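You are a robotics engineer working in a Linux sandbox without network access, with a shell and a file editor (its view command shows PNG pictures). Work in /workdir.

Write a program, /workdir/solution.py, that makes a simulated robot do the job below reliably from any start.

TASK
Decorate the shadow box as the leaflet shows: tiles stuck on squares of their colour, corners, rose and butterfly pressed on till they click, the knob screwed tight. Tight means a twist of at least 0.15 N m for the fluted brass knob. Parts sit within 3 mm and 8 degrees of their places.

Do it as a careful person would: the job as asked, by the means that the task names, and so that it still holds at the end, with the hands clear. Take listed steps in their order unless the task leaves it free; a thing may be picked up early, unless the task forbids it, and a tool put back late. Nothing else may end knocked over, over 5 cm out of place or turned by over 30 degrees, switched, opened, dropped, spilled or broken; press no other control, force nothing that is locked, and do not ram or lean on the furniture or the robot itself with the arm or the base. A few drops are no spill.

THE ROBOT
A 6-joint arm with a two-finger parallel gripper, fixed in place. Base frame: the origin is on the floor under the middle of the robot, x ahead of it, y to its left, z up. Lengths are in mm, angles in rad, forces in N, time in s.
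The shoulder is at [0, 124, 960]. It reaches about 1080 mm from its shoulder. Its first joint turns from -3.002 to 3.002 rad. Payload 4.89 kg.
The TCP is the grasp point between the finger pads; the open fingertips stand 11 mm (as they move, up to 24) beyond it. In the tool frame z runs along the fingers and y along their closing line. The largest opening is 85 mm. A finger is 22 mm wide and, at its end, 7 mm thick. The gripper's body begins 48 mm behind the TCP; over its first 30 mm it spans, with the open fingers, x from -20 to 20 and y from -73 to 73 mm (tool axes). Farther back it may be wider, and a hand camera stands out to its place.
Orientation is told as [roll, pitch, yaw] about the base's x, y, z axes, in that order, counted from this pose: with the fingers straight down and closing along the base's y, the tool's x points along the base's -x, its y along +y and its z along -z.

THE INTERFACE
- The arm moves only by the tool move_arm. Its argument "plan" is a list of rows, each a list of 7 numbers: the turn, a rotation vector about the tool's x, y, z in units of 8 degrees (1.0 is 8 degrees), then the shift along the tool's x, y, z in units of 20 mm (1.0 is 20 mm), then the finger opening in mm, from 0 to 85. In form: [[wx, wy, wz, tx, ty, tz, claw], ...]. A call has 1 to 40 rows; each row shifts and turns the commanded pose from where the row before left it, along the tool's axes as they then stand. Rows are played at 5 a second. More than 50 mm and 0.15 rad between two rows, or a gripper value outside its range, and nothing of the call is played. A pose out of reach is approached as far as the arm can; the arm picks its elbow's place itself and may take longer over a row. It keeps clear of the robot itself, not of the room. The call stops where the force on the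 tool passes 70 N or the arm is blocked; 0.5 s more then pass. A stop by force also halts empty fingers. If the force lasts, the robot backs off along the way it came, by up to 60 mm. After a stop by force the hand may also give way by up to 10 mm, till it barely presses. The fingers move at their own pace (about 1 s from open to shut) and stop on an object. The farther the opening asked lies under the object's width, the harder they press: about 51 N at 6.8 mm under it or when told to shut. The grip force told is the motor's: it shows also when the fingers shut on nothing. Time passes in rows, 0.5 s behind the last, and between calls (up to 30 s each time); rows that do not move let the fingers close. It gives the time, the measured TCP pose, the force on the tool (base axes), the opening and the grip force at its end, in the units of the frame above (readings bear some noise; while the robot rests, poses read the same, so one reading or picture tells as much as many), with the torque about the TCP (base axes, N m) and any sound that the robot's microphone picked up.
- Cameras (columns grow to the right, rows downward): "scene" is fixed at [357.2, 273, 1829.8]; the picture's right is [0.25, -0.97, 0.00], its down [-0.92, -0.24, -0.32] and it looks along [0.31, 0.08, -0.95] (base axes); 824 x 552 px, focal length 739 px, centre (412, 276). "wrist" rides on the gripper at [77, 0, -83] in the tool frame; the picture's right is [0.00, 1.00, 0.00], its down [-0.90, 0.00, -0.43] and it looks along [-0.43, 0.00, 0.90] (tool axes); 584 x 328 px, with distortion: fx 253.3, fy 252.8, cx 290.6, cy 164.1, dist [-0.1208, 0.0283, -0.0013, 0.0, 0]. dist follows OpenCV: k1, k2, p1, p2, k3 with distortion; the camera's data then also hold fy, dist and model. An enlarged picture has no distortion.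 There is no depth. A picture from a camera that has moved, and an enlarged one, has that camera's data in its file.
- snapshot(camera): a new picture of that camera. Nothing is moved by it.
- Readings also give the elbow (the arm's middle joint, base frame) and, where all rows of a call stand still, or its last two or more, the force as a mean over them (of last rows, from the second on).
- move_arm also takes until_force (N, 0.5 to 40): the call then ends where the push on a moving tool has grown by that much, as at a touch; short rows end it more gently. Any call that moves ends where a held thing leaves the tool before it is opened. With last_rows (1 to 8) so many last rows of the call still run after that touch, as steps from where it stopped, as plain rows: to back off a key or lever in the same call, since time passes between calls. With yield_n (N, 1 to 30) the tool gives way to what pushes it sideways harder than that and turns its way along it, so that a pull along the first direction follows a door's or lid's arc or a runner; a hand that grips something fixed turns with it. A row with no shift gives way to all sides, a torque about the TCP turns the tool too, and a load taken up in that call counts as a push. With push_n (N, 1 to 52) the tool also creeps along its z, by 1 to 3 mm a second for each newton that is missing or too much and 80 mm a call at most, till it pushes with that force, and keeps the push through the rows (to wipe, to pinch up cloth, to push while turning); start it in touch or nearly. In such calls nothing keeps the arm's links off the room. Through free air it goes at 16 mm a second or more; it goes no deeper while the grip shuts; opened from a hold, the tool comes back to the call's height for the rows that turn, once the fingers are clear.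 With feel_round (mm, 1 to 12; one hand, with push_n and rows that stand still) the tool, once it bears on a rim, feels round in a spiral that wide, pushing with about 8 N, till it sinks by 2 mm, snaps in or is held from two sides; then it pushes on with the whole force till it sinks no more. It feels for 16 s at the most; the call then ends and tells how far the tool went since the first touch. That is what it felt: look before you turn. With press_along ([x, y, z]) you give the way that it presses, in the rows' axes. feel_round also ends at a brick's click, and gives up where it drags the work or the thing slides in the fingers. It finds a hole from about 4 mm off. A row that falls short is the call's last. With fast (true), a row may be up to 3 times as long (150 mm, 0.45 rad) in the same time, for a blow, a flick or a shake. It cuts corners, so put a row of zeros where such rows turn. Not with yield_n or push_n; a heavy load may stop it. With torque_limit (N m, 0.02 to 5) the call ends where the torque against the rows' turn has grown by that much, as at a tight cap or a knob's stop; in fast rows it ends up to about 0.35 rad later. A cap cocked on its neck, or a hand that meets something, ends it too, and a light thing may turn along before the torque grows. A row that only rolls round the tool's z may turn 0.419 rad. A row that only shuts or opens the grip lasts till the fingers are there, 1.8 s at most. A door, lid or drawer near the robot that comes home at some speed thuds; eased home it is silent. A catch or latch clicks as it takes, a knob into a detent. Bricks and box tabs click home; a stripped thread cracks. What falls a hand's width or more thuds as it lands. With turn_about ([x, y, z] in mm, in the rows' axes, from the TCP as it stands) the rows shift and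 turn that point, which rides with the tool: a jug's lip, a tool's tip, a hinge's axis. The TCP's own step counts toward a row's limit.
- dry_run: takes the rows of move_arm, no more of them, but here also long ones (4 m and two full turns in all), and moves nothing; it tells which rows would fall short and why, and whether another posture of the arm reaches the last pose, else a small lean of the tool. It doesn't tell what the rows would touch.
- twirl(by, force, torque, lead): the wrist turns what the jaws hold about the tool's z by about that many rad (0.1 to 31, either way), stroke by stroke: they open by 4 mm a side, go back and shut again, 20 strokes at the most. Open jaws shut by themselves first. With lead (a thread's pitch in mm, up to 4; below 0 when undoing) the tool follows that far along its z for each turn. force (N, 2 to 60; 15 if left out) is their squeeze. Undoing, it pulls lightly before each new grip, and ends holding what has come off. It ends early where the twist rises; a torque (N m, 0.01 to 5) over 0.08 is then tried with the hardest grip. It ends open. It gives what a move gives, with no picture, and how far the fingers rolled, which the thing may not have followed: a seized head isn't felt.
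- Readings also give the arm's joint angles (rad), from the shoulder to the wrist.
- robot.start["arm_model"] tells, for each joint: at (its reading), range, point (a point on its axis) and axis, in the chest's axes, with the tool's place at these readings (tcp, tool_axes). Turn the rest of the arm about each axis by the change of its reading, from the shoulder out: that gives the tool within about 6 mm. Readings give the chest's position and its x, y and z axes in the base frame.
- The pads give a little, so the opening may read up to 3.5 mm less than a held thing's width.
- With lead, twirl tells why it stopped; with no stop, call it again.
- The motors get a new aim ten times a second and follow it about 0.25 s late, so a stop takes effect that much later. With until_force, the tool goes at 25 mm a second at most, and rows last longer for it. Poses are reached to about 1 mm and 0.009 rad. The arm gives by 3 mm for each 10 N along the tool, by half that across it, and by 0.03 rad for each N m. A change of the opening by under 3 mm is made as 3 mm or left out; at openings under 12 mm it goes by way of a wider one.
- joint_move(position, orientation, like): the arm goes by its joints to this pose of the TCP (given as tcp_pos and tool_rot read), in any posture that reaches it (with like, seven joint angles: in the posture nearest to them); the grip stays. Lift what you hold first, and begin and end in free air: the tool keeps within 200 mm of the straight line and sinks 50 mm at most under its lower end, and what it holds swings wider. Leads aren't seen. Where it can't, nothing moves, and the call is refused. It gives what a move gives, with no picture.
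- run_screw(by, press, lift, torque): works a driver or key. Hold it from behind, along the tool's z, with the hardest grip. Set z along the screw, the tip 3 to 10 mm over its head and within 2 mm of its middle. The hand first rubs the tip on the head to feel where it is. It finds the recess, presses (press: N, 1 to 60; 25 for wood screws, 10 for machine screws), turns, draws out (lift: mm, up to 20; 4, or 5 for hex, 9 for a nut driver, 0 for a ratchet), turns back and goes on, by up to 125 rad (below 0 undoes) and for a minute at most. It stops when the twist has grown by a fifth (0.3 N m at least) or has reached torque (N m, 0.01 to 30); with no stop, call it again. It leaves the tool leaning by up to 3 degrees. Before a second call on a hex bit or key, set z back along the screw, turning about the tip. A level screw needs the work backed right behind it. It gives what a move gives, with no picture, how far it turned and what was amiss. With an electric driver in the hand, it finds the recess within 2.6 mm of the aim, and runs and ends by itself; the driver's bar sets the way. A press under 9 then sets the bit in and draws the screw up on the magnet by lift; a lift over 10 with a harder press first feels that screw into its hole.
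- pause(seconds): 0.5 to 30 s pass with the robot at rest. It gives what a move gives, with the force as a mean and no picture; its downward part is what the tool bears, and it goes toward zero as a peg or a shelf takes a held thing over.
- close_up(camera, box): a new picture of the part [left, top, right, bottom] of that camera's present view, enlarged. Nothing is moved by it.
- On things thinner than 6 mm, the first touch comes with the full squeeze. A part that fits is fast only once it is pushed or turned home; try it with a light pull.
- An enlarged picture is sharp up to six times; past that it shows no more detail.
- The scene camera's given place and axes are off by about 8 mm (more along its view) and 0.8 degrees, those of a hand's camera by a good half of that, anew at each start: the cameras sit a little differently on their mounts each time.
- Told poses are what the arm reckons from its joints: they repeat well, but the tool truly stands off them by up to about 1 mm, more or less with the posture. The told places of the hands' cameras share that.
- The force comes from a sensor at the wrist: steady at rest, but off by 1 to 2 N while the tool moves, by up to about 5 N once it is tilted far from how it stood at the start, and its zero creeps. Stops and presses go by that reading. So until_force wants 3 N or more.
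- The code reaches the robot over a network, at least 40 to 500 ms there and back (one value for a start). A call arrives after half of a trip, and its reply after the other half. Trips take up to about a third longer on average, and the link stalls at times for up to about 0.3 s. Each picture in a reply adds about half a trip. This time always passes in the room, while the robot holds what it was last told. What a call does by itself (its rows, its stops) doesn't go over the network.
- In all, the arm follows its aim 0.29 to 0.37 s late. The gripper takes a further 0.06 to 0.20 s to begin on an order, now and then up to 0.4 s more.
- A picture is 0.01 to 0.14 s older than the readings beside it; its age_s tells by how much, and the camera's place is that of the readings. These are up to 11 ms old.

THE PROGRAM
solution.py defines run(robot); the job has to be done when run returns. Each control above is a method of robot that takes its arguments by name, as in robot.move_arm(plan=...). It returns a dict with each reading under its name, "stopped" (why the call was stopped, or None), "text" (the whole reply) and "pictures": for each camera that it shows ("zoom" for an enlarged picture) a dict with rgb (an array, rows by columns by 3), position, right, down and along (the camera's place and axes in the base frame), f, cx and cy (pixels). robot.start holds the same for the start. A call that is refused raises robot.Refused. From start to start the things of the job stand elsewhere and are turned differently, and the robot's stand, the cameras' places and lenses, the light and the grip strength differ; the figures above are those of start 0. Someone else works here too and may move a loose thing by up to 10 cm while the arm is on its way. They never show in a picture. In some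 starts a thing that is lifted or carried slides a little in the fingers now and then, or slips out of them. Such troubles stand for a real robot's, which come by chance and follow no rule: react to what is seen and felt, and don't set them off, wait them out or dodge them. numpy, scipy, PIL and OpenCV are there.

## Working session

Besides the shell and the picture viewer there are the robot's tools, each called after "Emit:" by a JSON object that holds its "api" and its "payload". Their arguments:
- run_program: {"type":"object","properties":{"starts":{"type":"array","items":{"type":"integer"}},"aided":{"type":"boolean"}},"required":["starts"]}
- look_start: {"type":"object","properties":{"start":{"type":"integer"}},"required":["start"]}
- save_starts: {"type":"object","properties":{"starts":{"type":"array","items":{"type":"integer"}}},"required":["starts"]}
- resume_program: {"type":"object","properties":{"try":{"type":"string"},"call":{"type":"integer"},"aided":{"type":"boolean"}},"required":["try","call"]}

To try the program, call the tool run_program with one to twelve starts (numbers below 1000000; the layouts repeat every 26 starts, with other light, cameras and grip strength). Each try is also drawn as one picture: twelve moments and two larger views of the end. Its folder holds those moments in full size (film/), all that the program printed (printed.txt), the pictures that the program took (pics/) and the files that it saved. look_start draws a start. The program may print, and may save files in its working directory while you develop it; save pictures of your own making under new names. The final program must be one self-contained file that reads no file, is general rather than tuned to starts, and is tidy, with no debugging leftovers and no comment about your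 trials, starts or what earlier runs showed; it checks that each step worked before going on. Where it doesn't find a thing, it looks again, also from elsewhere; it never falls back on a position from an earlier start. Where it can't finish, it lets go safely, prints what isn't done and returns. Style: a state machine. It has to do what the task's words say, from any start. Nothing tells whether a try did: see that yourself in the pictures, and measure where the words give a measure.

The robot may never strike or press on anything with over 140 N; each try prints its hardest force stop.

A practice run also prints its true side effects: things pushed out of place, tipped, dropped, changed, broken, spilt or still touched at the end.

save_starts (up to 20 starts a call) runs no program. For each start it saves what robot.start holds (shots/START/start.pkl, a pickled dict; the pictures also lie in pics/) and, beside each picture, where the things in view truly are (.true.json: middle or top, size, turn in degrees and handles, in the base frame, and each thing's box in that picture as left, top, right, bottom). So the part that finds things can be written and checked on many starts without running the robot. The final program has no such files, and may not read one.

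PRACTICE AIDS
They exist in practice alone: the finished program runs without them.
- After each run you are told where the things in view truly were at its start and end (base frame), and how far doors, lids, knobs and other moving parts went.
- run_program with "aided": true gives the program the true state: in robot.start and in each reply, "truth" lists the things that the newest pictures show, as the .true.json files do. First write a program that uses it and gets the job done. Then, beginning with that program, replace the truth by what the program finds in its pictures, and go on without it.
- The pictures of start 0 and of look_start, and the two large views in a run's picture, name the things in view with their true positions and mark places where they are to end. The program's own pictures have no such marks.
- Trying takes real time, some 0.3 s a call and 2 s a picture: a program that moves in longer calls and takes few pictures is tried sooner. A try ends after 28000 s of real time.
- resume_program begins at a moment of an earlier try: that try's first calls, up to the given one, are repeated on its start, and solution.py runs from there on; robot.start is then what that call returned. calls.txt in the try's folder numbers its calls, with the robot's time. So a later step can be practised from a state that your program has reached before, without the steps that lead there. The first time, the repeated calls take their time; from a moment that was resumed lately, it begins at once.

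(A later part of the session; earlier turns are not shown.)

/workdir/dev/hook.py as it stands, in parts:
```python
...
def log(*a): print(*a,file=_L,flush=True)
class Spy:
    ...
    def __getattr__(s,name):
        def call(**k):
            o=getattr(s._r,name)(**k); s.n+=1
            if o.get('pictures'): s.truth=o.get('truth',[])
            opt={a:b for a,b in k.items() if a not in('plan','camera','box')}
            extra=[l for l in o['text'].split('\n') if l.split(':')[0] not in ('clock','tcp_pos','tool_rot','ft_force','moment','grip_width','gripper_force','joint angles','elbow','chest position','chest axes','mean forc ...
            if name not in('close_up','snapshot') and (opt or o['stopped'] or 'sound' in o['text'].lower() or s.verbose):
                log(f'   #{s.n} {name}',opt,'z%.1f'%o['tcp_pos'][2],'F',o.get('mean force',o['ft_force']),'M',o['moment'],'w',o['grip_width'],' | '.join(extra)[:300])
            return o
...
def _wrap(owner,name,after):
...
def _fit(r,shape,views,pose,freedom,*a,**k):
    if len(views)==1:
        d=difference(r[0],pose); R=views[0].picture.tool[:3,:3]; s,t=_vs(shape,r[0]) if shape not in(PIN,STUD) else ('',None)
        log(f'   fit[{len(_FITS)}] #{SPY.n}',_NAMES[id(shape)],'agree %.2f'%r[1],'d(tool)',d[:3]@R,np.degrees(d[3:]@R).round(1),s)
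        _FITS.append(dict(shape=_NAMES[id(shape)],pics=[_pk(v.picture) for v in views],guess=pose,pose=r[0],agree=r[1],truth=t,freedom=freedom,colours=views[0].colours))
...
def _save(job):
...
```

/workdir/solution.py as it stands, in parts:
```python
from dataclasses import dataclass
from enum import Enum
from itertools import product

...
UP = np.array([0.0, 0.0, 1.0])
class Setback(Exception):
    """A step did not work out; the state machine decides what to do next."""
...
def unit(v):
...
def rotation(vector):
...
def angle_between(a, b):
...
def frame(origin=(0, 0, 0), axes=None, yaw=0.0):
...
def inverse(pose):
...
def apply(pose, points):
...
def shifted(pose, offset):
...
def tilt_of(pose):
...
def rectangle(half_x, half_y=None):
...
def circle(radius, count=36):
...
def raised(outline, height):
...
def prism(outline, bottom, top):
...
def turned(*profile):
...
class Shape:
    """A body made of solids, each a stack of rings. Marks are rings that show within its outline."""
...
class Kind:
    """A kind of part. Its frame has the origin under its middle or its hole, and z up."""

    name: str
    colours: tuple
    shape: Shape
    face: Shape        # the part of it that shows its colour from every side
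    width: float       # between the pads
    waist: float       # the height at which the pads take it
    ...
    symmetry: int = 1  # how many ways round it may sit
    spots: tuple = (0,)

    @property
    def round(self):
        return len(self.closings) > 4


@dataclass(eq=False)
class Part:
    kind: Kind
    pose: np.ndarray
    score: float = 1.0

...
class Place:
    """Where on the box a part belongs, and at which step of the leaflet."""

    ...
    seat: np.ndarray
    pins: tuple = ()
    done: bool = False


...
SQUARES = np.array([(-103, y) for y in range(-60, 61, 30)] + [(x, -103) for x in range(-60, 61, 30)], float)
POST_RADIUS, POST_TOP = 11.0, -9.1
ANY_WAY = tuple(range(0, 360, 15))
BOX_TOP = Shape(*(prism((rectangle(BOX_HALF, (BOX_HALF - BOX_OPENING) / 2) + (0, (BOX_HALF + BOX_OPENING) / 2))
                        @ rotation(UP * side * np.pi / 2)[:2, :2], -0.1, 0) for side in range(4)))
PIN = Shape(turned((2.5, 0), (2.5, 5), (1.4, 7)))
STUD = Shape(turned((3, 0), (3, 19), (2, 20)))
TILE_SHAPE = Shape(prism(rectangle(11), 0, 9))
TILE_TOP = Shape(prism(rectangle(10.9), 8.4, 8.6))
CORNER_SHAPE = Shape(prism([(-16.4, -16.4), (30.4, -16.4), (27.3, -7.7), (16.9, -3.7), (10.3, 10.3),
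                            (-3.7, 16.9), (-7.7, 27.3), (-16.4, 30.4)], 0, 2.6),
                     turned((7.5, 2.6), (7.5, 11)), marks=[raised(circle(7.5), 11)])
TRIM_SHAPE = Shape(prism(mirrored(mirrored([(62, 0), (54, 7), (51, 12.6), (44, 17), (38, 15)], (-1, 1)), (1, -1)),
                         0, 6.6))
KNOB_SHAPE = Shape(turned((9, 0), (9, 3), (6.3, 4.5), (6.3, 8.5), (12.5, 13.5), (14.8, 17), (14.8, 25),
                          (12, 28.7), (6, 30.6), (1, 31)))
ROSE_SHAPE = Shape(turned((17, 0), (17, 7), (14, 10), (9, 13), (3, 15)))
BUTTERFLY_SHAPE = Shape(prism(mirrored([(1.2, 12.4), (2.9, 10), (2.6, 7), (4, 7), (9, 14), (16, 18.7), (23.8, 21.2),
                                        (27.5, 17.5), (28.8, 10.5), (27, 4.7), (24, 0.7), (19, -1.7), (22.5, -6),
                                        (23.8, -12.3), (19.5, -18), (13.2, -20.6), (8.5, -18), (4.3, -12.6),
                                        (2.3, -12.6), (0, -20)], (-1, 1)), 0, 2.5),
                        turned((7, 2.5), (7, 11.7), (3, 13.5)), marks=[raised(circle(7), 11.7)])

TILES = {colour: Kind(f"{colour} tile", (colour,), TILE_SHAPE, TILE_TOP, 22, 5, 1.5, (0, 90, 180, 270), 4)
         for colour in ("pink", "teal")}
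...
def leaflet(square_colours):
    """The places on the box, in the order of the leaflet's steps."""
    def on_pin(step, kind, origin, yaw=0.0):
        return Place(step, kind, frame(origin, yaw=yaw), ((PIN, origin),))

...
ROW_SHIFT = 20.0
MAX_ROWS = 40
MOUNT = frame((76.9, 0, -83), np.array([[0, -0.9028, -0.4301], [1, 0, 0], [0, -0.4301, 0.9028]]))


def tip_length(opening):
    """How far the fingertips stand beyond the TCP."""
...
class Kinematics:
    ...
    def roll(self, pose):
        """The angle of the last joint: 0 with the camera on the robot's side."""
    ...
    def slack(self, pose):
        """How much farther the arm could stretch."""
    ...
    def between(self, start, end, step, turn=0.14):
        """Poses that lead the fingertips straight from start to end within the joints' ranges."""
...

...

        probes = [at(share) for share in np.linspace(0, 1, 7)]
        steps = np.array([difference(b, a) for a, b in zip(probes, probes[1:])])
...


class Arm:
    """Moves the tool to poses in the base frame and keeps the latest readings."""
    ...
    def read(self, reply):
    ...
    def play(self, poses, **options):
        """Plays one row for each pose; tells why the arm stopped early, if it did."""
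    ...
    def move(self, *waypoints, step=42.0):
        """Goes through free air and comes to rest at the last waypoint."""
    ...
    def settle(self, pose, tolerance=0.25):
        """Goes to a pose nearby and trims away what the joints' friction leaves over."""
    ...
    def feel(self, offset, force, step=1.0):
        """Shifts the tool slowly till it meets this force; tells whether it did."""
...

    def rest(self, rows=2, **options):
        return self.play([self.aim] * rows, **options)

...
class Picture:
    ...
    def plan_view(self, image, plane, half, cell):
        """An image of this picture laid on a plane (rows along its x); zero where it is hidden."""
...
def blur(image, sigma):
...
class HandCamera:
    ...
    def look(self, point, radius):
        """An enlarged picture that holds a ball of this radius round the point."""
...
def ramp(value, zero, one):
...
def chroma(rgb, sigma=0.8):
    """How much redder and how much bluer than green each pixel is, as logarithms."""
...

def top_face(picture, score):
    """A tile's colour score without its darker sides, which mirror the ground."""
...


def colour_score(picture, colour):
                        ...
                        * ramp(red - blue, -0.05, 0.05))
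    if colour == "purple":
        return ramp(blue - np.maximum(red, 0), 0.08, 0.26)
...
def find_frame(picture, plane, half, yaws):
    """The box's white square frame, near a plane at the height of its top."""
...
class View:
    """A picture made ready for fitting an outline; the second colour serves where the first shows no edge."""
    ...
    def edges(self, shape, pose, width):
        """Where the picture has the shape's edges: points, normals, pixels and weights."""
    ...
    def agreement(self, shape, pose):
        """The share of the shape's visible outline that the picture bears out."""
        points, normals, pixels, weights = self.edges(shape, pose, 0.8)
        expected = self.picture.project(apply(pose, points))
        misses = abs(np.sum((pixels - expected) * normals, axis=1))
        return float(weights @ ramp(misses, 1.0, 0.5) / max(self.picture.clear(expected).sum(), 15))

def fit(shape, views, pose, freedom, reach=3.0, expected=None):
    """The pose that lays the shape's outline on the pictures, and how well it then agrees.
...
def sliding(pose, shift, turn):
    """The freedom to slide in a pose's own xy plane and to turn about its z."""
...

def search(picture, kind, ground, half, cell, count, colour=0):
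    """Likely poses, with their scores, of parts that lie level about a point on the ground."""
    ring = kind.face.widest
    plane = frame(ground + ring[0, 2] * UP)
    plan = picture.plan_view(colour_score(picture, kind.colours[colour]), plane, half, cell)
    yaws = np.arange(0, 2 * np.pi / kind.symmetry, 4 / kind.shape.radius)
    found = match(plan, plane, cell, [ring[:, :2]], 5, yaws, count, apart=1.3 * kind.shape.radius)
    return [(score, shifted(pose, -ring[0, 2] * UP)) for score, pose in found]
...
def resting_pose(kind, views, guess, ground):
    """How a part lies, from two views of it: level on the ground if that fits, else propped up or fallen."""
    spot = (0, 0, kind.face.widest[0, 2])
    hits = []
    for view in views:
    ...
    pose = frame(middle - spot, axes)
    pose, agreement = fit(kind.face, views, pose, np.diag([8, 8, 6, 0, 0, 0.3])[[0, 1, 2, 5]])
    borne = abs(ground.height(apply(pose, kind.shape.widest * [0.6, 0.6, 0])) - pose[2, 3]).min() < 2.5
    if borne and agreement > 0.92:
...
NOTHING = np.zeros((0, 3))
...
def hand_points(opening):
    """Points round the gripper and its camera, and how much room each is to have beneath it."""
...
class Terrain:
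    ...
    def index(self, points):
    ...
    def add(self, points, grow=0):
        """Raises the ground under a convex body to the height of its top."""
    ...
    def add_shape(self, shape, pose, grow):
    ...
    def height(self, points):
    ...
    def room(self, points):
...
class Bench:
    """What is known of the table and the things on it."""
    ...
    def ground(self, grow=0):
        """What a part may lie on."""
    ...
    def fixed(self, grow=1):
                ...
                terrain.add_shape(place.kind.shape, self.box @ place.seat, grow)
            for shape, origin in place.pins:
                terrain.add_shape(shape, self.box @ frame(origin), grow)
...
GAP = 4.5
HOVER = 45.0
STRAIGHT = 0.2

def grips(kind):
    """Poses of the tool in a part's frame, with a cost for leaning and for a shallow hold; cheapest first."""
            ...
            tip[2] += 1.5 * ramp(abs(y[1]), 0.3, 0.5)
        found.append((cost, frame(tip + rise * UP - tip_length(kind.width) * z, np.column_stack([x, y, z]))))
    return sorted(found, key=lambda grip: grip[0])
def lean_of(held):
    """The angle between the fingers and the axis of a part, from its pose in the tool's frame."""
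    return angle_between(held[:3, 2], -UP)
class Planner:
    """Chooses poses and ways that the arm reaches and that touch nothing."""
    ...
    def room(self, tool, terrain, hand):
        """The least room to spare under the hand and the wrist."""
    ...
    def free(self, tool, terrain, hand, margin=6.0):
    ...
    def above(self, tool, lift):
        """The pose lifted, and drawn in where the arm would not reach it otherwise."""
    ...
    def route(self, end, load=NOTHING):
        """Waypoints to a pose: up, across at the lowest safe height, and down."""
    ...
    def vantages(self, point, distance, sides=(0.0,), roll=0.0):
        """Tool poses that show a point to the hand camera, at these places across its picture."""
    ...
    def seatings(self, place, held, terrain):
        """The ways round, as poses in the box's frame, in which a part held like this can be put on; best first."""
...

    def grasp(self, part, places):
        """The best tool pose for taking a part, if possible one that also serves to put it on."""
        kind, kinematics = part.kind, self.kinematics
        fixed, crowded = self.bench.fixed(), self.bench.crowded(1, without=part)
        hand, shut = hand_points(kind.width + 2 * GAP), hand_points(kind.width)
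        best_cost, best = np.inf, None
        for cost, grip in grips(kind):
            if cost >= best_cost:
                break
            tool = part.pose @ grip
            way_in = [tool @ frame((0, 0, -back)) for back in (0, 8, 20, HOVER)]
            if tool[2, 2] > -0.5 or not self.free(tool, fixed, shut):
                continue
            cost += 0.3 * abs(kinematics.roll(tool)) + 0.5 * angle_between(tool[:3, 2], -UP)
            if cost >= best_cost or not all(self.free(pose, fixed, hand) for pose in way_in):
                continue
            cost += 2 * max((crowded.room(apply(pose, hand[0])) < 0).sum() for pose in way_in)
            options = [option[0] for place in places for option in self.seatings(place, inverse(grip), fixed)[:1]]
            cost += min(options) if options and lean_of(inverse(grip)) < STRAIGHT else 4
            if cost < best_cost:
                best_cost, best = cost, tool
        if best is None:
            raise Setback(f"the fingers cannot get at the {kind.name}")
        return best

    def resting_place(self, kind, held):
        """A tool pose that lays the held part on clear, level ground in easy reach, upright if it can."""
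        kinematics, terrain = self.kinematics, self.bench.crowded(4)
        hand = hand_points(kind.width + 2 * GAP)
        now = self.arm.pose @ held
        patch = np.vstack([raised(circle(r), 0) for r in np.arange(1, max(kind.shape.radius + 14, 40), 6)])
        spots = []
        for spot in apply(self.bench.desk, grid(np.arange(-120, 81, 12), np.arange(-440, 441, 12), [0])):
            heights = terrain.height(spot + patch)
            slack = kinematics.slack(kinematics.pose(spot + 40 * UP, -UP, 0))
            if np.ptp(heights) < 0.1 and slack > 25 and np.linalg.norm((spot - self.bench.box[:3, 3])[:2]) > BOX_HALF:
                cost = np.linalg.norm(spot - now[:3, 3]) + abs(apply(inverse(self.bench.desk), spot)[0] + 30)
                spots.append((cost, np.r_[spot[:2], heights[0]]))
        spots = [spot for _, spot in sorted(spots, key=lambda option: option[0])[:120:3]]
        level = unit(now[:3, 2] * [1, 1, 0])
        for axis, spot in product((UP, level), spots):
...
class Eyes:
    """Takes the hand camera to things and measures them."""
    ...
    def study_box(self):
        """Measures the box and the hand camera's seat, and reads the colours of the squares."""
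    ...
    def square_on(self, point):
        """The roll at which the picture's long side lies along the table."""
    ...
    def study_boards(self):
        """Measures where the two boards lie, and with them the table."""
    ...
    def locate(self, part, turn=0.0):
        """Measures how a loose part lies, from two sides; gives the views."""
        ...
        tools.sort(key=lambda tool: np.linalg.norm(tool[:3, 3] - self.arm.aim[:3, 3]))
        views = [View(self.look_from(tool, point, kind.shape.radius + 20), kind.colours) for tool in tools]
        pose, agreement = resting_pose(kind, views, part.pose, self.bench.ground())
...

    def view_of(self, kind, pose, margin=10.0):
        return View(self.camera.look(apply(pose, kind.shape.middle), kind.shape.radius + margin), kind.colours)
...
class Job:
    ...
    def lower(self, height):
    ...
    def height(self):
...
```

View /workdir/tmp/a.png

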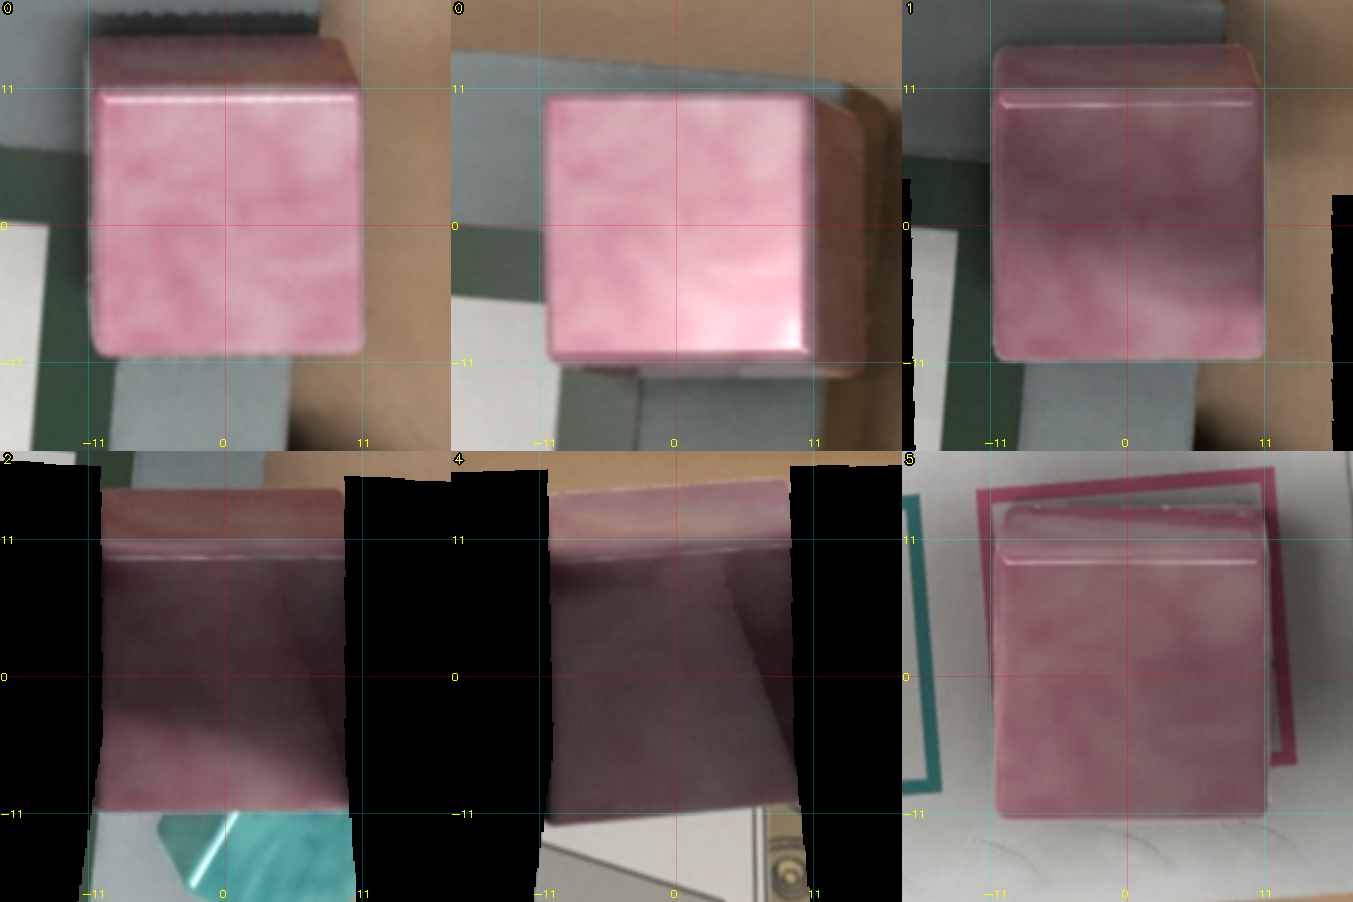

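```bash
cd /workdir && python - <<'E'
def sub(f,*pairs):
    s=open(f).read()
    for a,b in zip(pairs[::2],pairs[1::2]):
        assert a in s,(f,a); s=s.replace(a,b)
    open(f,'w').write(s)
open('dev/sub.py','w').write('''def sub(f,*pairs):
    import glob
    f=glob.glob('/workdir/src/'+f+'*')[0] if f[0].isdigit() else f
    s=open(f).read()
    for a,b in zip(pairs[::2],pairs[1::2]):
        if isinstance(a,tuple):
            i=s.index(a[0]); j=s.index(a[1],i+1) if a[1] else len(s); s=s[:i]+b+s[j:]
        else:
            assert a in s,(f,a); s=s.replace(a,b)
    open(f,'w').write(s)
''')
exec(open('dev/sub.py').read())
sub('10','from enum import Enum\n','from enum import Enum, auto\nfrom functools import lru_cache\n')
sub('20','''    colours: tuple
    shape: Shape
    face: Shape        # the part of it that shows its colour from every side
''','''    colours: tuple
    shape: Shape
''','''    spots: tuple = (0,)

''','''    spots: tuple = (0,)

    @property
    def tile(self):
        return self.shape is TILE_SHAPE

    @property
    def face(self):
        """The shape and the colours by which it is known when it lies on the table."""
        return (TILE_TOP, (f"{self.colours[0]} top",)) if self.tile else (self.shape, self.colours)

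''','rectangle(10.9), 8.4, 8.6','rectangle(10.7), 8.4, 8.6','TILE_SHAPE = Shape(prism(rectangle(11), 0, 9))','TILE_SHAPE = Shape(prism(rectangle(10.8), 0, 8.8))',
'[(62, 0), (54, 7), (51, 12.6), (44, 17), (38, 15)]','[(61.8, 0), (53.8, 6.9), (50.8, 12.4), (44, 16.7), (38, 14.8)]','0, 6.6))','0, 6.0))',
'(12.5, 13.5), (14.8, 17), (14.8, 25)','(12.2, 13.5), (14.5, 17), (14.7, 25)','(17, 0), (17, 7), (14, 10)','(16.6, 0), (16.9, 7), (14, 10)',
('TILES = {','KINDS ='),'''TILES = {colour: Kind(f"{colour} tile", (colour, "dark"), TILE_SHAPE, 22, 5, 1.5, (0, 90, 180, 270), 4)
         for colour in ("pink", "teal")}
CORNER = Kind("corner", ("pewter", "dark"), CORNER_SHAPE, 15, 8, 4.2, ANY_WAY)
TRIM = Kind("keyhole trim", ("brass",), TRIM_SHAPE, 30, 4, 1.3, (90, 270), spots=(0, -12, 12, -24, 24))
KNOB = Kind("knob", ("brass",), KNOB_SHAPE, 29.5, 21, 11, ANY_WAY, 24)
ROSE = Kind("rose", ("purple",), ROSE_SHAPE, 32, 4.5, 1.5, ANY_WAY, 24)
BUTTERFLY = Kind("butterfly", ("copper",), BUTTERFLY_SHAPE, 14, 8, 4.2, ANY_WAY)
''',
('    def on_pin',None),'''    pegs = [(rotation(UP * yaw) @ (-109, -109, 0), yaw) for yaw in np.arange(4) * np.pi / 2]
    return ([Place(2, TILES[colour], frame((x, y, 0))) for (x, y), colour in zip(SQUARES, square_colours)]
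            + [Place(3, CORNER, frame(origin, yaw=yaw), PIN.height, (0, 0, 0)) for origin, yaw in pegs]
            + [Place(4, TRIM, frame((0, 103, 0)), STUD_HEIGHT, (38, 0, 0)),
               Place(5, KNOB, frame((-28, 103, TRIM_SHAPE.height)), STUD_HEIGHT - TRIM_SHAPE.height),
               Place(6, ROSE, frame((-30, -27.3, POST_TOP)), PIN.height, (0, 0, 0)),
               Place(6, BUTTERFLY, frame((30, 30, POST_TOP)), PIN.height, (0, 0, 0))])


''','''    pins: tuple = ()
''','''    entry: float = 0.0  # how high over its seat the part meets its pin or the stud
    pin: tuple = ()     # where a brass pin stands, seen from the seat
''','STUD = Shape(turned((3, 0), (3, 19), (2, 20)))\n','','POST_RADIUS, POST_TOP = 11.0, -9.1','POST_RADIUS, POST_TOP, STUD_HEIGHT = 11.0, -9.1, 20.0')
sub('70',('            for shape, origin in place.pins','        for share in'),'''            elif place.entry:
                terrain.add(apply(self.box @ place.seat, raised(circle(POST_RADIUS), 0)), grow)
                if place.kind is KNOB:
                    terrain.add(apply(self.box @ place.seat, raised(circle(3), place.entry)), grow)
                else:
                    terrain.add_shape(PIN, self.box @ place.seat @ frame(place.pin), grow)
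''')
sub('50',('def top_face','    if colour == "purple"'),'''def tile_score(picture, tint, top_only):
    """A tile's colour without thin printed lines, or else without its darker sides, which mirror the ground."""
    if not top_only:
        return cv2.morphologyEx(tint, cv2.MORPH_OPEN, cv2.getStructuringElement(cv2.MORPH_ELLIPSE, (15, 15)))
    light = blur(picture.rgb.max(2), 0.8)
    typical = np.average(light, weights=tint ** 4 * light ** 2 + 1e-6)
    return tint * np.minimum(light / typical, 1.05) ** 2


def colour_score(picture, colour):
    """For each pixel, how much it looks like this material."""
    red, blue = chroma(picture.rgb)
    if colour.startswith("teal"):
        tint = ramp(-red, 0.12, 0.26) * ramp(blue - 0.3 * red, -0.05, 0.03)
        return tile_score(picture, tint, colour.endswith("top"))
    if colour.startswith("pink"):
        tint = ramp(red, 0.06, 0.16) * ramp(blue + 0.45 * red, -0.04, 0.06) * ramp(red - blue, -0.05, 0.05)
        return tile_score(picture, tint, colour.endswith("top"))
''')
sub('60','self.edges(shape, pose, 0.8)','self.edges(shape, pose, 0.65)','ramp(misses, 1.0, 0.5)','ramp(misses, 1.1, 0.5)')
sub('65',('def search','    yaws ='),'''def search(picture, kind, ground, half, cell, count, colour=0):
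    """Likely poses, with their scores, of parts that lie level about a point on the ground."""
    face, colours = kind.face
    ring = face.widest
    plane = frame(ground + ring[0, 2] * UP)
    plan = picture.plan_view(colour_score(picture, colours[colour]), plane, half, cell)
''',"    spot = (0, 0, kind.face.widest[0, 2])\n","    face = kind.face[0]\n    spot = (0, 0, face.widest[0, 2])\n",
("    pose, agreement = fit(kind.face, views, pose, np.diag([8, 8, 6, 0, 0","    tilts = "),'''    pose, agreement = fit(face, views, pose, np.diag([8, 8, 6, 0, 0, 0.3])[[0, 1, 2, 5]])
    beneath = ground.height(apply(pose, np.vstack([kind.shape.solids[0][0] * share for share in (0.2, 0.7, 1.15)])))
    borne = abs(beneath - pose[2, 3]) < 2.5
    options = [(agreement + (0.25 if borne.all() else 0.08 if borne.any() else -0.05), pose, agreement)]
    if options[0][0] > 1:
        return pose, agreement
''',"fit(kind.face,","fit(face,")
sub('30',"    def rest(self, rows=2",'''    def bear(self, force, zero):
        """Leans down on something fixed with this force (or pulls, below 0), as the springy arm allows."""
        for _ in range(8):
            missing = force - (self.force[2] - zero)
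            if abs(missing) < 0.8 + 0.08 * abs(force):
                break
            pose = shifted(self.aim, -UP * np.clip(0.9 * GIVE * missing, -12, 3))
            self.play(self.kinematics.between(self.aim, pose, 2.0) + [pose] * 2)

    def rest(self, rows=2''',"MAX_ROWS = 40\n","MAX_ROWS = 40\nGIVE = 0.3  # mm for each newton along the tool\n")
sub('75','def grips(kind)','@lru_cache(maxsize=None)\ndef grips(kind)',
('    def grasp(self','    def resting_place'),'''    def grasp(self, part, places):
        """The best way to take a part: the tool's pose, the opening, and the part's pose between the fingers."""
        kind, pose = part.kind, part.pose
        terrains = self.bench.fixed(), self.bench.crowded(1, without=part)
        opening = kind.width + 2 * GAP
        options = [(*self.best_grip(kind, pose, grips(kind), opening, places, terrains), opening, pose)]
        if kind is TRIM and options[0][0] > 13:
            options += self.swivels(part, terrains)
        _, tool, opening, pose = min(options, key=lambda option: option[0])
        if tool is None:
            raise Setback(f"the fingers cannot get at the {kind.name}")
        return tool, opening, inverse(tool) @ pose

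    def swivels(self, part, terrains):
        """Grasps that come down askew over a long part, wide open, and swivel it as they shut."""
        kind = part.kind
        for spot, skew in product(kind.spots, np.radians((-50, -40, -28, -15, 15, 28, 40, 50))):
            sweep = [part.pose @ frame((spot, 0, 0), yaw=skew * share) @ frame((-spot, 0, 0)) for share in (0.4, 0.7, 1)]
            rim = np.vstack([apply(pose, kind.shape.points[::6]) for pose in sweep])
            opening = (kind.width + 2 * GAP) / np.cos(skew) + 20 * np.tan(abs(skew))
            there = [grip for grip in grips(kind) if grip[2] == spot]
            cost, tool = self.best_grip(kind, sweep[-1], there, opening, [], terrains)
            in_the_way = np.clip(-terrains[0].room(rim) - 1.5, 0, 10).mean()
            yield cost + 2 + abs(skew) * (3 + 0.1 * abs(spot)) + 12 * in_the_way, tool, opening, sweep[-1]

    def best_grip(self, kind, pose, choice, opening, places, terrains):
        """The cost and the tool pose of the best of these grips; best is one that also serves to put the part on."""
        fixed, crowded = terrains
        hand, shut = hand_points(opening), hand_points(kind.width)
        best_cost, best = np.inf, None
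        for cost, grip, _ in choice:
            if cost >= best_cost:
                break
            tool = pose @ grip
            if tool[2, 2] > -0.5 or not self.free(tool, fixed, shut):
                continue
            way_in = [tool @ frame((0, 0, -back)) for back in (0, 8, 20, HOVER)]
            cost += 0.3 * abs(self.kinematics.roll(tool)) + 0.5 * angle_between(tool[:3, 2], -UP)
            if cost >= best_cost or not all(self.free(step, fixed, hand) for step in way_in):
                continue
            cost += 2 * max((crowded.room(apply(step, hand[0])) < 0).sum() for step in way_in)
            held = inverse(grip)
            direct = places if lean_of(held) < STRAIGHT else []
            cost += min((seat[0] for place in direct for seat in self.seatings(place, held, fixed)), default=4)
            if cost < best_cost:
                best_cost, best = cost, tool
        return best_cost, best

''','''        found.append((cost, frame(tip + rise * UP - tip_length(kind.width) * z, np.column_stack([x, y, z]))))''',
'''        tool = frame(tip + rise * UP - tip_length(kind.width) * z, np.column_stack([x, y, z]))
        found.append((cost, tool, spot))''')
sub('80','kind.face.widest','kind.shape.widest','kind.shape.radius + 20), kind.colours)','kind.shape.radius + 20), kind.face[1])',
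('    def view_of',None),'''    def view_of(self, shape, colours, pose, margin=12.0):
        return View(self.camera.look(apply(pose, shape.middle), shape.radius + margin), colours)

    def glance(self, shape, colours, pose, turns=True):
        """Looks from where the hand is at a thing that may have slid a little: its pose and the agreement."""
        return fit(shape, [self.view_of(shape, colours, pose)], pose, sliding(pose, 2, 0.1 if turns else 1e-4), 2.0)

    def in_hand(self, kind, held):
        """How a part sits between the fingers, and how well the picture bears that out."""
        view = self.view_of(kind.shape, kind.colours, self.arm.pose @ held)
        tool = view.picture.tool
        pose = tool @ held
        across = np.r_[unit(np.cross(tool[:3, 1], pose[:3, 2])) * 2, 0, 0, 0]
        freedom = [across] if kind.tile else sliding(pose, 2, 0.1 if kind.symmetry == 1 else 1e-4)
        seen, agreement = fit(kind.shape, [view], pose, np.array(freedom), 2.0)
        return inverse(tool) @ seen, agreement

    def box_near(self, place):
        """The box's pose as it shows from here, made exact at a place by the pin there."""
        box = self.bench.box
        view = View(self.camera.look(apply(box, place.seat[:3, 3]), 400), ("light",))
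        box, agreement = fit(BOX_TOP, [view], box, sliding(box, 3, 0.02), 3.0)
        if agreement < 0.5:
            return None
        if place.pin:
            pin = box @ place.seat @ frame(place.pin)
            seen, agreement = self.glance(PIN, ("dark",), pin, turns=False)
            if agreement > 0.8:
                box = shifted(box, seen[:3, 3] - pin[:3, 3])
        return box

    def find_box_again(self, load):
        """Finds the box after it has been moved."""
        box = self.bench.box
        tool, = self.planner.vantages(box[:3, 3], 440, roll=self.square_on(box[:3, 3]))
        self.arm.move(*self.planner.route(tool, load))
        picture = self.camera.look(box[:3, 3], 400)
        rough = find_frame(picture, box, 300, np.radians(np.arange(-44, 45, 2)))[1]
        box, agreement = fit(BOX_TOP, [View(picture, ("light",))], rough, sliding(rough, 5, 0.03), 5.0)
        if agreement < 0.35:
            raise Setback("the box does not show")
        self.bench.box = box


''')
E
cat > src/85_hand.py <<'E'
# ---------------------------------------------------------------- handling

TOUCH = 4.0
STICKING = 22.0
CLICKING = (12.0, 22.0, 32.0, 42.0, 52.0)
TIGHT = 0.25
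THREAD_PITCH = 1.0


class Hand:
    """Takes, carries and fastens one part at a time."""

    def __init__(self, robot, arm, planner):
        self.robot = robot
        self.arm = arm
        self.planner = planner
        self.kind = None
        self.held = None  # the part's pose in the tool's frame
        self.zero = 0.0   # the upward force that is read in free air

    @property
    def holding(self):
        return self.held is not None and -4 < self.arm.width - self.kind.width < 3

    @property
    def load(self):
        return apply(self.held, self.kind.shape.corners) if self.holding else NOTHING

    def height_over(self, seat):
        return (self.arm.pose @ self.held)[2, 3] - seat[2, 3]

    def carry(self, tool):
        self.arm.move(*self.planner.route(tool, self.load))

    def reach_for(self, tool, opening):
        self.arm.claw = opening
        self.arm.move(*self.planner.route(tool @ frame((0, 0, -HOVER))), tool @ frame((0, 0, -24)))

    def take(self, kind, tool, held):
        """Goes the last of the way, shuts the fingers and lifts."""
        arm = self.arm
        arm.settle(tool @ frame((0, 0, -20)), 0.5)
        if arm.feel(20 * tool[:3, 2], 2 * TOUCH, step=2.5):
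            if (tool[:3, 3] - arm.pose[:3, 3]) @ tool[:3, 2] > 3:
                raise Setback(f"the fingers met something on the way to the {kind.name}")
            arm.move(shifted(arm.aim, 0.8 * UP))
        arm.rest()
        self.kind, self.held = kind, inverse(arm.pose) @ tool @ held
        self.held[1, 3] = 0
        arm.grip(kind.width - 10)
        if not self.holding:
            raise Setback(f"the fingers did not get the {kind.name}")
        arm.move(self.planner.above(arm.aim, 30), step=10.0)

    def let_go(self, back=HOVER):
        arm = self.arm
        self.held = None
        arm.grip(max(arm.claw, arm.width + 2 * GAP))
        arm.move(arm.aim @ frame((0, 0, -back)), step=12.0)

    def lay_down(self):
        """Lays the part on level ground and tells its pose there."""
        tool = self.planner.resting_place(self.kind, self.held)
        self.carry(shifted(tool, 14 * UP))
        self.arm.feel(-22 * UP, TOUCH, step=1.2)
        pose = self.arm.pose @ self.held
        self.let_go()
        return pose

    def put_on(self, seat, entry):
        """Lowers the part over its pin or stud till it bears on something; feels for the hole if need be."""
        arm = self.arm
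        tool = seat @ inverse(self.held)
        arm.move(shifted(tool, (entry + 18) * UP), step=15.0)
        arm.settle(shifted(tool, (entry + 4) * UP))
        self.zero = arm.force[2]
        arm.heard = ""
        if not arm.feel(-(entry + 9) * UP, TOUCH, step=0.9):
            raise Setback(f"the {self.kind.name} met nothing where the box should be")
        arm.bear(1.5 * TOUCH, self.zero)
        if entry and self.height_over(seat) > entry - 3:
            arm.rest(push_n=10, feel_round=5)
            self.unload()
            if self.height_over(seat) > entry - 3:
                raise Setback(f"the {self.kind.name} did not find its hole")

    def unload(self):
        """Takes the push off, after which the arm is where it is told to be."""
        self.arm.bear(0, self.zero)
        self.arm.aim = self.arm.pose

    def is_fast(self):
        """Tries the held part with a light pull."""
        arm = self.arm
        self.unload()
        start = arm.pose[2, 3]
        for _ in range(10):
            arm.play([shifted(arm.aim, 0.5 * UP)] * 3)
            if arm.force[2] - self.zero < -2:
                return True
            if arm.pose[2, 3] > start + 1.2:
                break
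        return False

    def stick(self):
        for force in (STICKING, 2 * STICKING):
            self.arm.bear(force, self.zero)
            self.arm.rest(4)
            if self.is_fast():
                self.arm.bear(force, self.zero)
                self.unload()
                return
        raise Setback(f"the {self.kind.name} does not stick")

    def press_till_click(self):
        for force in CLICKING:
            if "snap" in self.arm.heard or "click" in self.arm.heard:
                break
            self.arm.bear(force, self.zero)
        self.unload()
        return "snap" in self.arm.heard or "click" in self.arm.heard

    def click(self):
        if not self.press_till_click() and not self.is_fast():
            raise Setback(f"the {self.kind.name} does not click")

    def screw(self):
        arm = self.arm
        self.unload()
        self.held = None
        for _ in range(8):
            reply = arm.read(self.robot.twirl(by=4 * np.pi, force=20, torque=TIGHT, lead=THREAD_PITCH))
            arm.aim, arm.claw = arm.pose, arm.width
            if reply["fingers rolled"] < 4 * np.pi - 0.1:
                return
        raise Setback("the knob does not get tight")


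E
cat > src/90_job.py <<'E'
# ---------------------------------------------------------------- the job

PATIENCE = 12
ORNAMENT_SIDE = ((-70, 330), (130, 330))
TILE_SIDE = ((130, -300), (-70, -300))
ELSEWHERE = ((-60, 0), (-40, 450), (240, -340), (240, 330))


class State(Enum):
    FIND_BOX = auto()
    SURVEY = auto()
    CHOOSE = auto()
    SEARCH = auto()
    PICK = auto()
    LAY_DOWN = auto()
    AIM = auto()
    FASTEN = auto()
    CHECK = auto()
    RECOVER = auto()
    LEAVE = auto()
    DONE = auto()


class Job:
    """The state machine: each state is a method that gives the next state."""

    def __init__(self, robot):
        self.robot = robot
        self.arm = Arm(robot)
        self.bench = Bench(np.eye(4), np.eye(4))
        self.planner = Planner(self.arm, self.bench)
        self.eyes = Eyes(robot, self.arm, self.bench, self.planner)
        self.hand = Hand(robot, self.arm, self.planner)
        self.part = self.place = self.seat = None
        self.setbacks = 0
        self.searches = 0
        self.troubles = []

    def run(self):
        state = State.FIND_BOX
        while state is not State.DONE:
            try:
                state = getattr(self, state.name.lower())()
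            except (Setback, self.robot.Refused) as why:
                print(f"{state.name}: {why}")
                self.setbacks += 1
                if state is State.LEAVE:
                    break
                state = State.RECOVER if self.setbacks <= PATIENCE else State.LEAVE
        missing = [place.kind.name for place in self.bench.places if not place.done]
        print(f"Not done: {', '.join(missing) or 'anything'}." if missing or not self.bench.places
              else "The box is decorated.")

    def open_places(self, kind=None):
        """The empty places of the leaflet's present step."""
        places = [place for place in self.bench.places if not place.done]
        return [place for place in places if place.step == places[0].step and kind in (None, place.kind)]

    def trouble_with(self, part):
        """How often an attempt at this part, where it now lies, has failed."""
        return sum(other.kind is part.kind and np.linalg.norm(other.pose[:2, 3] - part.pose[:2, 3]) < 15
                   for other in self.troubles)

    def find_box(self):
        self.eyes.find_box()
        colours = self.eyes.study_box()
        self.eyes.study_boards()
        self.bench.places = leaflet(colours)
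        return State.SURVEY

    def survey(self):
        for x, y in ORNAMENT_SIDE + TILE_SIDE:
            self.eyes.survey(apply(self.bench.desk, (x, y, 0)))
        return State.CHOOSE

    def choose(self):
        self.part = None
        if not self.open_places():
            return State.LEAVE
        parts = [part for part in self.bench.loose if self.open_places(part.kind) and self.trouble_with(part) < 4]
        if not parts:
            return State.SEARCH
        self.part = max(parts, key=lambda part: part.score - 0.3 * self.trouble_with(part))
        return State.PICK

    def search(self):
        sides = TILE_SIDE + ELSEWHERE + ORNAMENT_SIDE
        looks = list(product((0, 1.4, -1.4), sides if self.open_places()[0].kind.tile else sides[::-1]))
        if self.searches == len(looks):
            print(f"No {self.open_places()[0].kind.name} is to be found.")
            return State.LEAVE
        turn, (x, y) = looks[self.searches]
        self.searches += 1
        self.eyes.survey(apply(self.bench.desk, (x, y, 0)), turn)
        return State.CHOOSE

    def pick(self):
        part, kind = self.part, self.part.kind
        self.arm.claw = 85.0
        self.eyes.locate(part, (0, 1.6, -1.6, 2.8)[self.trouble_with(part)])
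        tool, opening, held = self.planner.grasp(part, self.open_places(kind))
        self.hand.reach_for(tool, opening)
        seen, agreement = self.eyes.glance(*kind.face, part.pose, turns=kind.symmetry <= 4)
        if agreement < 0.5 or np.linalg.norm(seen[:3, 3] - part.pose[:3, 3]) > 3:
            raise Setback(f"the {kind.name} is not where it was")
        self.hand.take(kind, seen @ inverse(part.pose) @ tool, held)
        self.bench.loose.remove(part)
        return State.AIM if kind.tile or tilt_of(part.pose) < 0.01 else State.LAY_DOWN

    def lay_down(self):
        self.part.pose = self.hand.lay_down()
        self.part.score = 2.0
        self.bench.loose.append(self.part)
        return State.CHOOSE

    def aim(self):
        hand, kind, fixed = self.hand, self.part.kind, self.bench.fixed()
        options = [(cost, seat, place) for place in self.open_places(kind)
                   for cost, seat in self.planner.seatings(place, hand.held, fixed)]
        if not options or lean_of(hand.held) > STRAIGHT:
            return State.LAY_DOWN
        _, seat, self.place = min(options, key=lambda option: option[0])
        tool = self.bench.box @ seat @ inverse(hand.held)
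        hand.carry(self.planner.above(tool @ frame((0, 32, 0) if kind is TRIM else (-18, 0, 0)), 55))
        box = self.eyes.box_near(self.place)
        if box is None:
            self.eyes.find_box_again(hand.load)
            return State.AIM
        self.bench.box, self.seat = box, box @ seat
        held, agreement = self.eyes.in_hand(kind, hand.held)
        if agreement < 0.5:
            raise Setback(f"the {kind.name} has slid in the fingers")
        hand.held = held
        return State.FASTEN

    def fasten(self):
        hand, kind = self.hand, self.part.kind
        hand.put_on(self.seat, self.place.entry)
        if kind.tile:
            hand.stick()
        elif kind is KNOB:
            hand.screw()
        elif kind is TRIM:
            hand.unload()
        else:
            hand.click()
        hand.let_go()
        return State.CHECK

    def check(self):
        kind = self.part.kind
        seen, agreement = self.eyes.glance(kind.shape, kind.colours, self.seat, turns=kind.symmetry <= 4)
        self.place.done = True
        self.setbacks = self.searches = 0
        return State.CHOOSE

    def recover(self):
        arm, hand = self.arm, self.hand
        if not self.bench.places:
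            return State.FIND_BOX
        if hand.holding:
            arm.move(self.planner.above(arm.aim, 30), step=10.0)
            return State.LAY_DOWN
        if self.part is not None:
            last_seen = self.part.pose if hand.held is None else arm.pose @ hand.held
            self.troubles.append(Part(self.part.kind, self.part.pose))
            hand.let_go()
            arm.claw = 85.0
            self.eyes.survey(last_seen[:3, 3])
        return State.CHOOSE

    def leave(self):
        over_front = apply(self.bench.desk, (-120, 0, 280))
        self.arm.move(*self.planner.route(self.arm.kinematics.pose(over_front, -UP, 0)))
        return State.DONE


def run(robot):
    Job(robot).run()
E
cat >> dev/hook.py <<'E'
def _state(name):
    f=getattr(Job,name)
    def g(s):
        if name not in('choose','check'): log(('' if name=='pick' else '  ')+name.upper(),f'#{SPY.n}',s.part.kind.name if s.part and name=='pick' else '')
        try: return f(s)
        except Exception as e: log('  !!',name,repr(e),'w',s.arm.width); raise
    setattr(Job,name,g)
for _s in State:
    if _s is not State.DONE: _state(_s.name.lower())
_wrap(Planner,'grasp',lambda r,s,p,pl,*a:log('   grasp lean %.0f tooltilt %.0f roll %.1f slack %.0f opening %.0f'%(np.degrees(lean_of(r[2])),180-np.degrees(tilt_of(r[0])),s.kinematics.roll(r[0]),s.kinematics.slack(r[0]),r[1]),r[2][:3,3]))
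_wrap(Hand,'take',lambda r,s,*a:log('   took w',s.arm.width,s.held[:3,3]))
_wrap(Hand,'put_on',lambda r,s,seat,e:log('   put_on',(s.arm.pose@s.held-seat)[:3,3],'F',s.arm.force))
_wrap(Hand,'is_fast',lambda r,s:log('   is_fast',r,'%.1f'%(s.arm.force[2]-s.zero)))
_wrap(Arm,'bear',lambda r,s,f,z:f>7 and log('   bear',f,s.force,'z %.1f'%s.pose[2,3]))
def run(robot):
    global SPY
    SPY=robot=Spy(robot); job=Job(robot); t0=time.time()
    try: job.run()
    except Exception: log(traceback.format_exc()); print('crash')
    log('real',time.time()-t0); _save(job)
E
python - <<'E'
exec(open('/workdir/dev/sub.py').read())
sub('/workdir/dev/hook.py','shape not in(PIN,STUD)','shape is not PIN',"'mean force','truth')","'mean force','truth',\"joints allow a turn about the tool's z of\")",
"(opt or o['stopped'] or 'sound' in o['text'].lower() or s.verbose)","(set(opt)-{'until_force'} or (o['stopped'] and 'was asked' not in o['text']) or 'heard' in o['text'].lower() or s.verbose)")
E
cat src/*.py dev/hook.py > solution.py; python -c "
import os; os.chdir('tmp'); exec(open('../solution.py').read())"
```

```text
(no output)
```

Emit:
{"api": "run_program", "payload": {"starts": [1], "aided": true}}

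```text
start 1: the program ran to its end; ended at 81 s after 29 calls; force stops 0; side effects: none; picture: runs/011_start1/film.png
truly, at the start (base frame, mm): gessoed shadow box middle [610.0, -34.0, 758.0], turned 98.0 degrees; teal pearl tile middle [558.0, -219.0, 740.0], turned -31.0 degrees; pink pearl tile middle [517.0, -234.0, 743.0], turned 95.0 degrees; teal pearl tile middle [823.0, -292.0, 734.0], turned -175.0 degrees; pink pearl tile middle [745.0, -425.0, 742.0], turned -80.0 degrees; teal pearl tile middle [746.0, -319.0, 743.0], turned -105.0 degrees; pink pearl tile middle [549.0, -296.0, 743.0], turned -85.0 degrees; teal pearl tile middle [668.0, -244.0, 743.0], turned -173.0 degrees; pink pearl tile middle [496.0, -343.0, 740.0], turned 115.0 degrees; teal pearl tile middle [653.0, -405.0, 743.0], turned 71.0 degrees; pink pearl tile middle [728.0, -376.0, 743.0], turned 142.0 degrees; filigree corner middle [540.0, 290.0, 744.0], turned -90.0 degrees; filigree corner middle [687.0, 254.0, 744.0], turned 72.0 degrees; filigree corner middle [511.0, 367.0, 736.0], turned 113.0 degrees; filigree corner middle [608.0, 251.0, 744.0], turned 128.0 degrees; brass keyhole trim middle [769.0, 245.0, 742.0], turned 81.0 degrees
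truly, at the end (base frame, mm): gessoed shadow box middle [610.0, -34.0, 758.0], turned 98.0 degrees; teal pearl tile middle [558.0, -219.0, 740.0], turned -31.0 degrees; pink pearl tile middle [517.0, -234.0, 743.0], turned 95.0 degrees; teal pearl tile middle [823.0, -292.0, 734.0], turned -175.0 degrees; pink pearl tile middle [745.0, -425.0, 742.0], turned -80.0 degrees; teal pearl tile middle [746.0, -319.0, 743.0], turned -105.0 degrees; pink pearl tile middle [549.0, -296.0, 743.0], turned -85.0 degrees; teal pearl tile middle [668.0, -244.0, 743.0], turned -173.0 degrees; pink pearl tile middle [496.0, -343.0, 740.0], turned 115.0 degrees; teal pearl tile middle [653.0, -405.0, 743.0], turned 71.0 degrees; pink pearl tile middle [728.0, -376.0, 743.0], turned 142.0 degrees; filigree corner middle [608.0, 251.0, 744.0], turned 128.0 degrees; brass keyhole trim middle [769.0, 245.0, 742.0], turned 81.0 degrees; resin rose middle [578.0, 380.0, 738.0], turned -81.0 degrees; copper butterfly middle [693.0, 379.0, 736.0], turned -71.0 degrees; tile board middle [642.0, -325.0, 734.0], turned -90.0 degrees
crash
```

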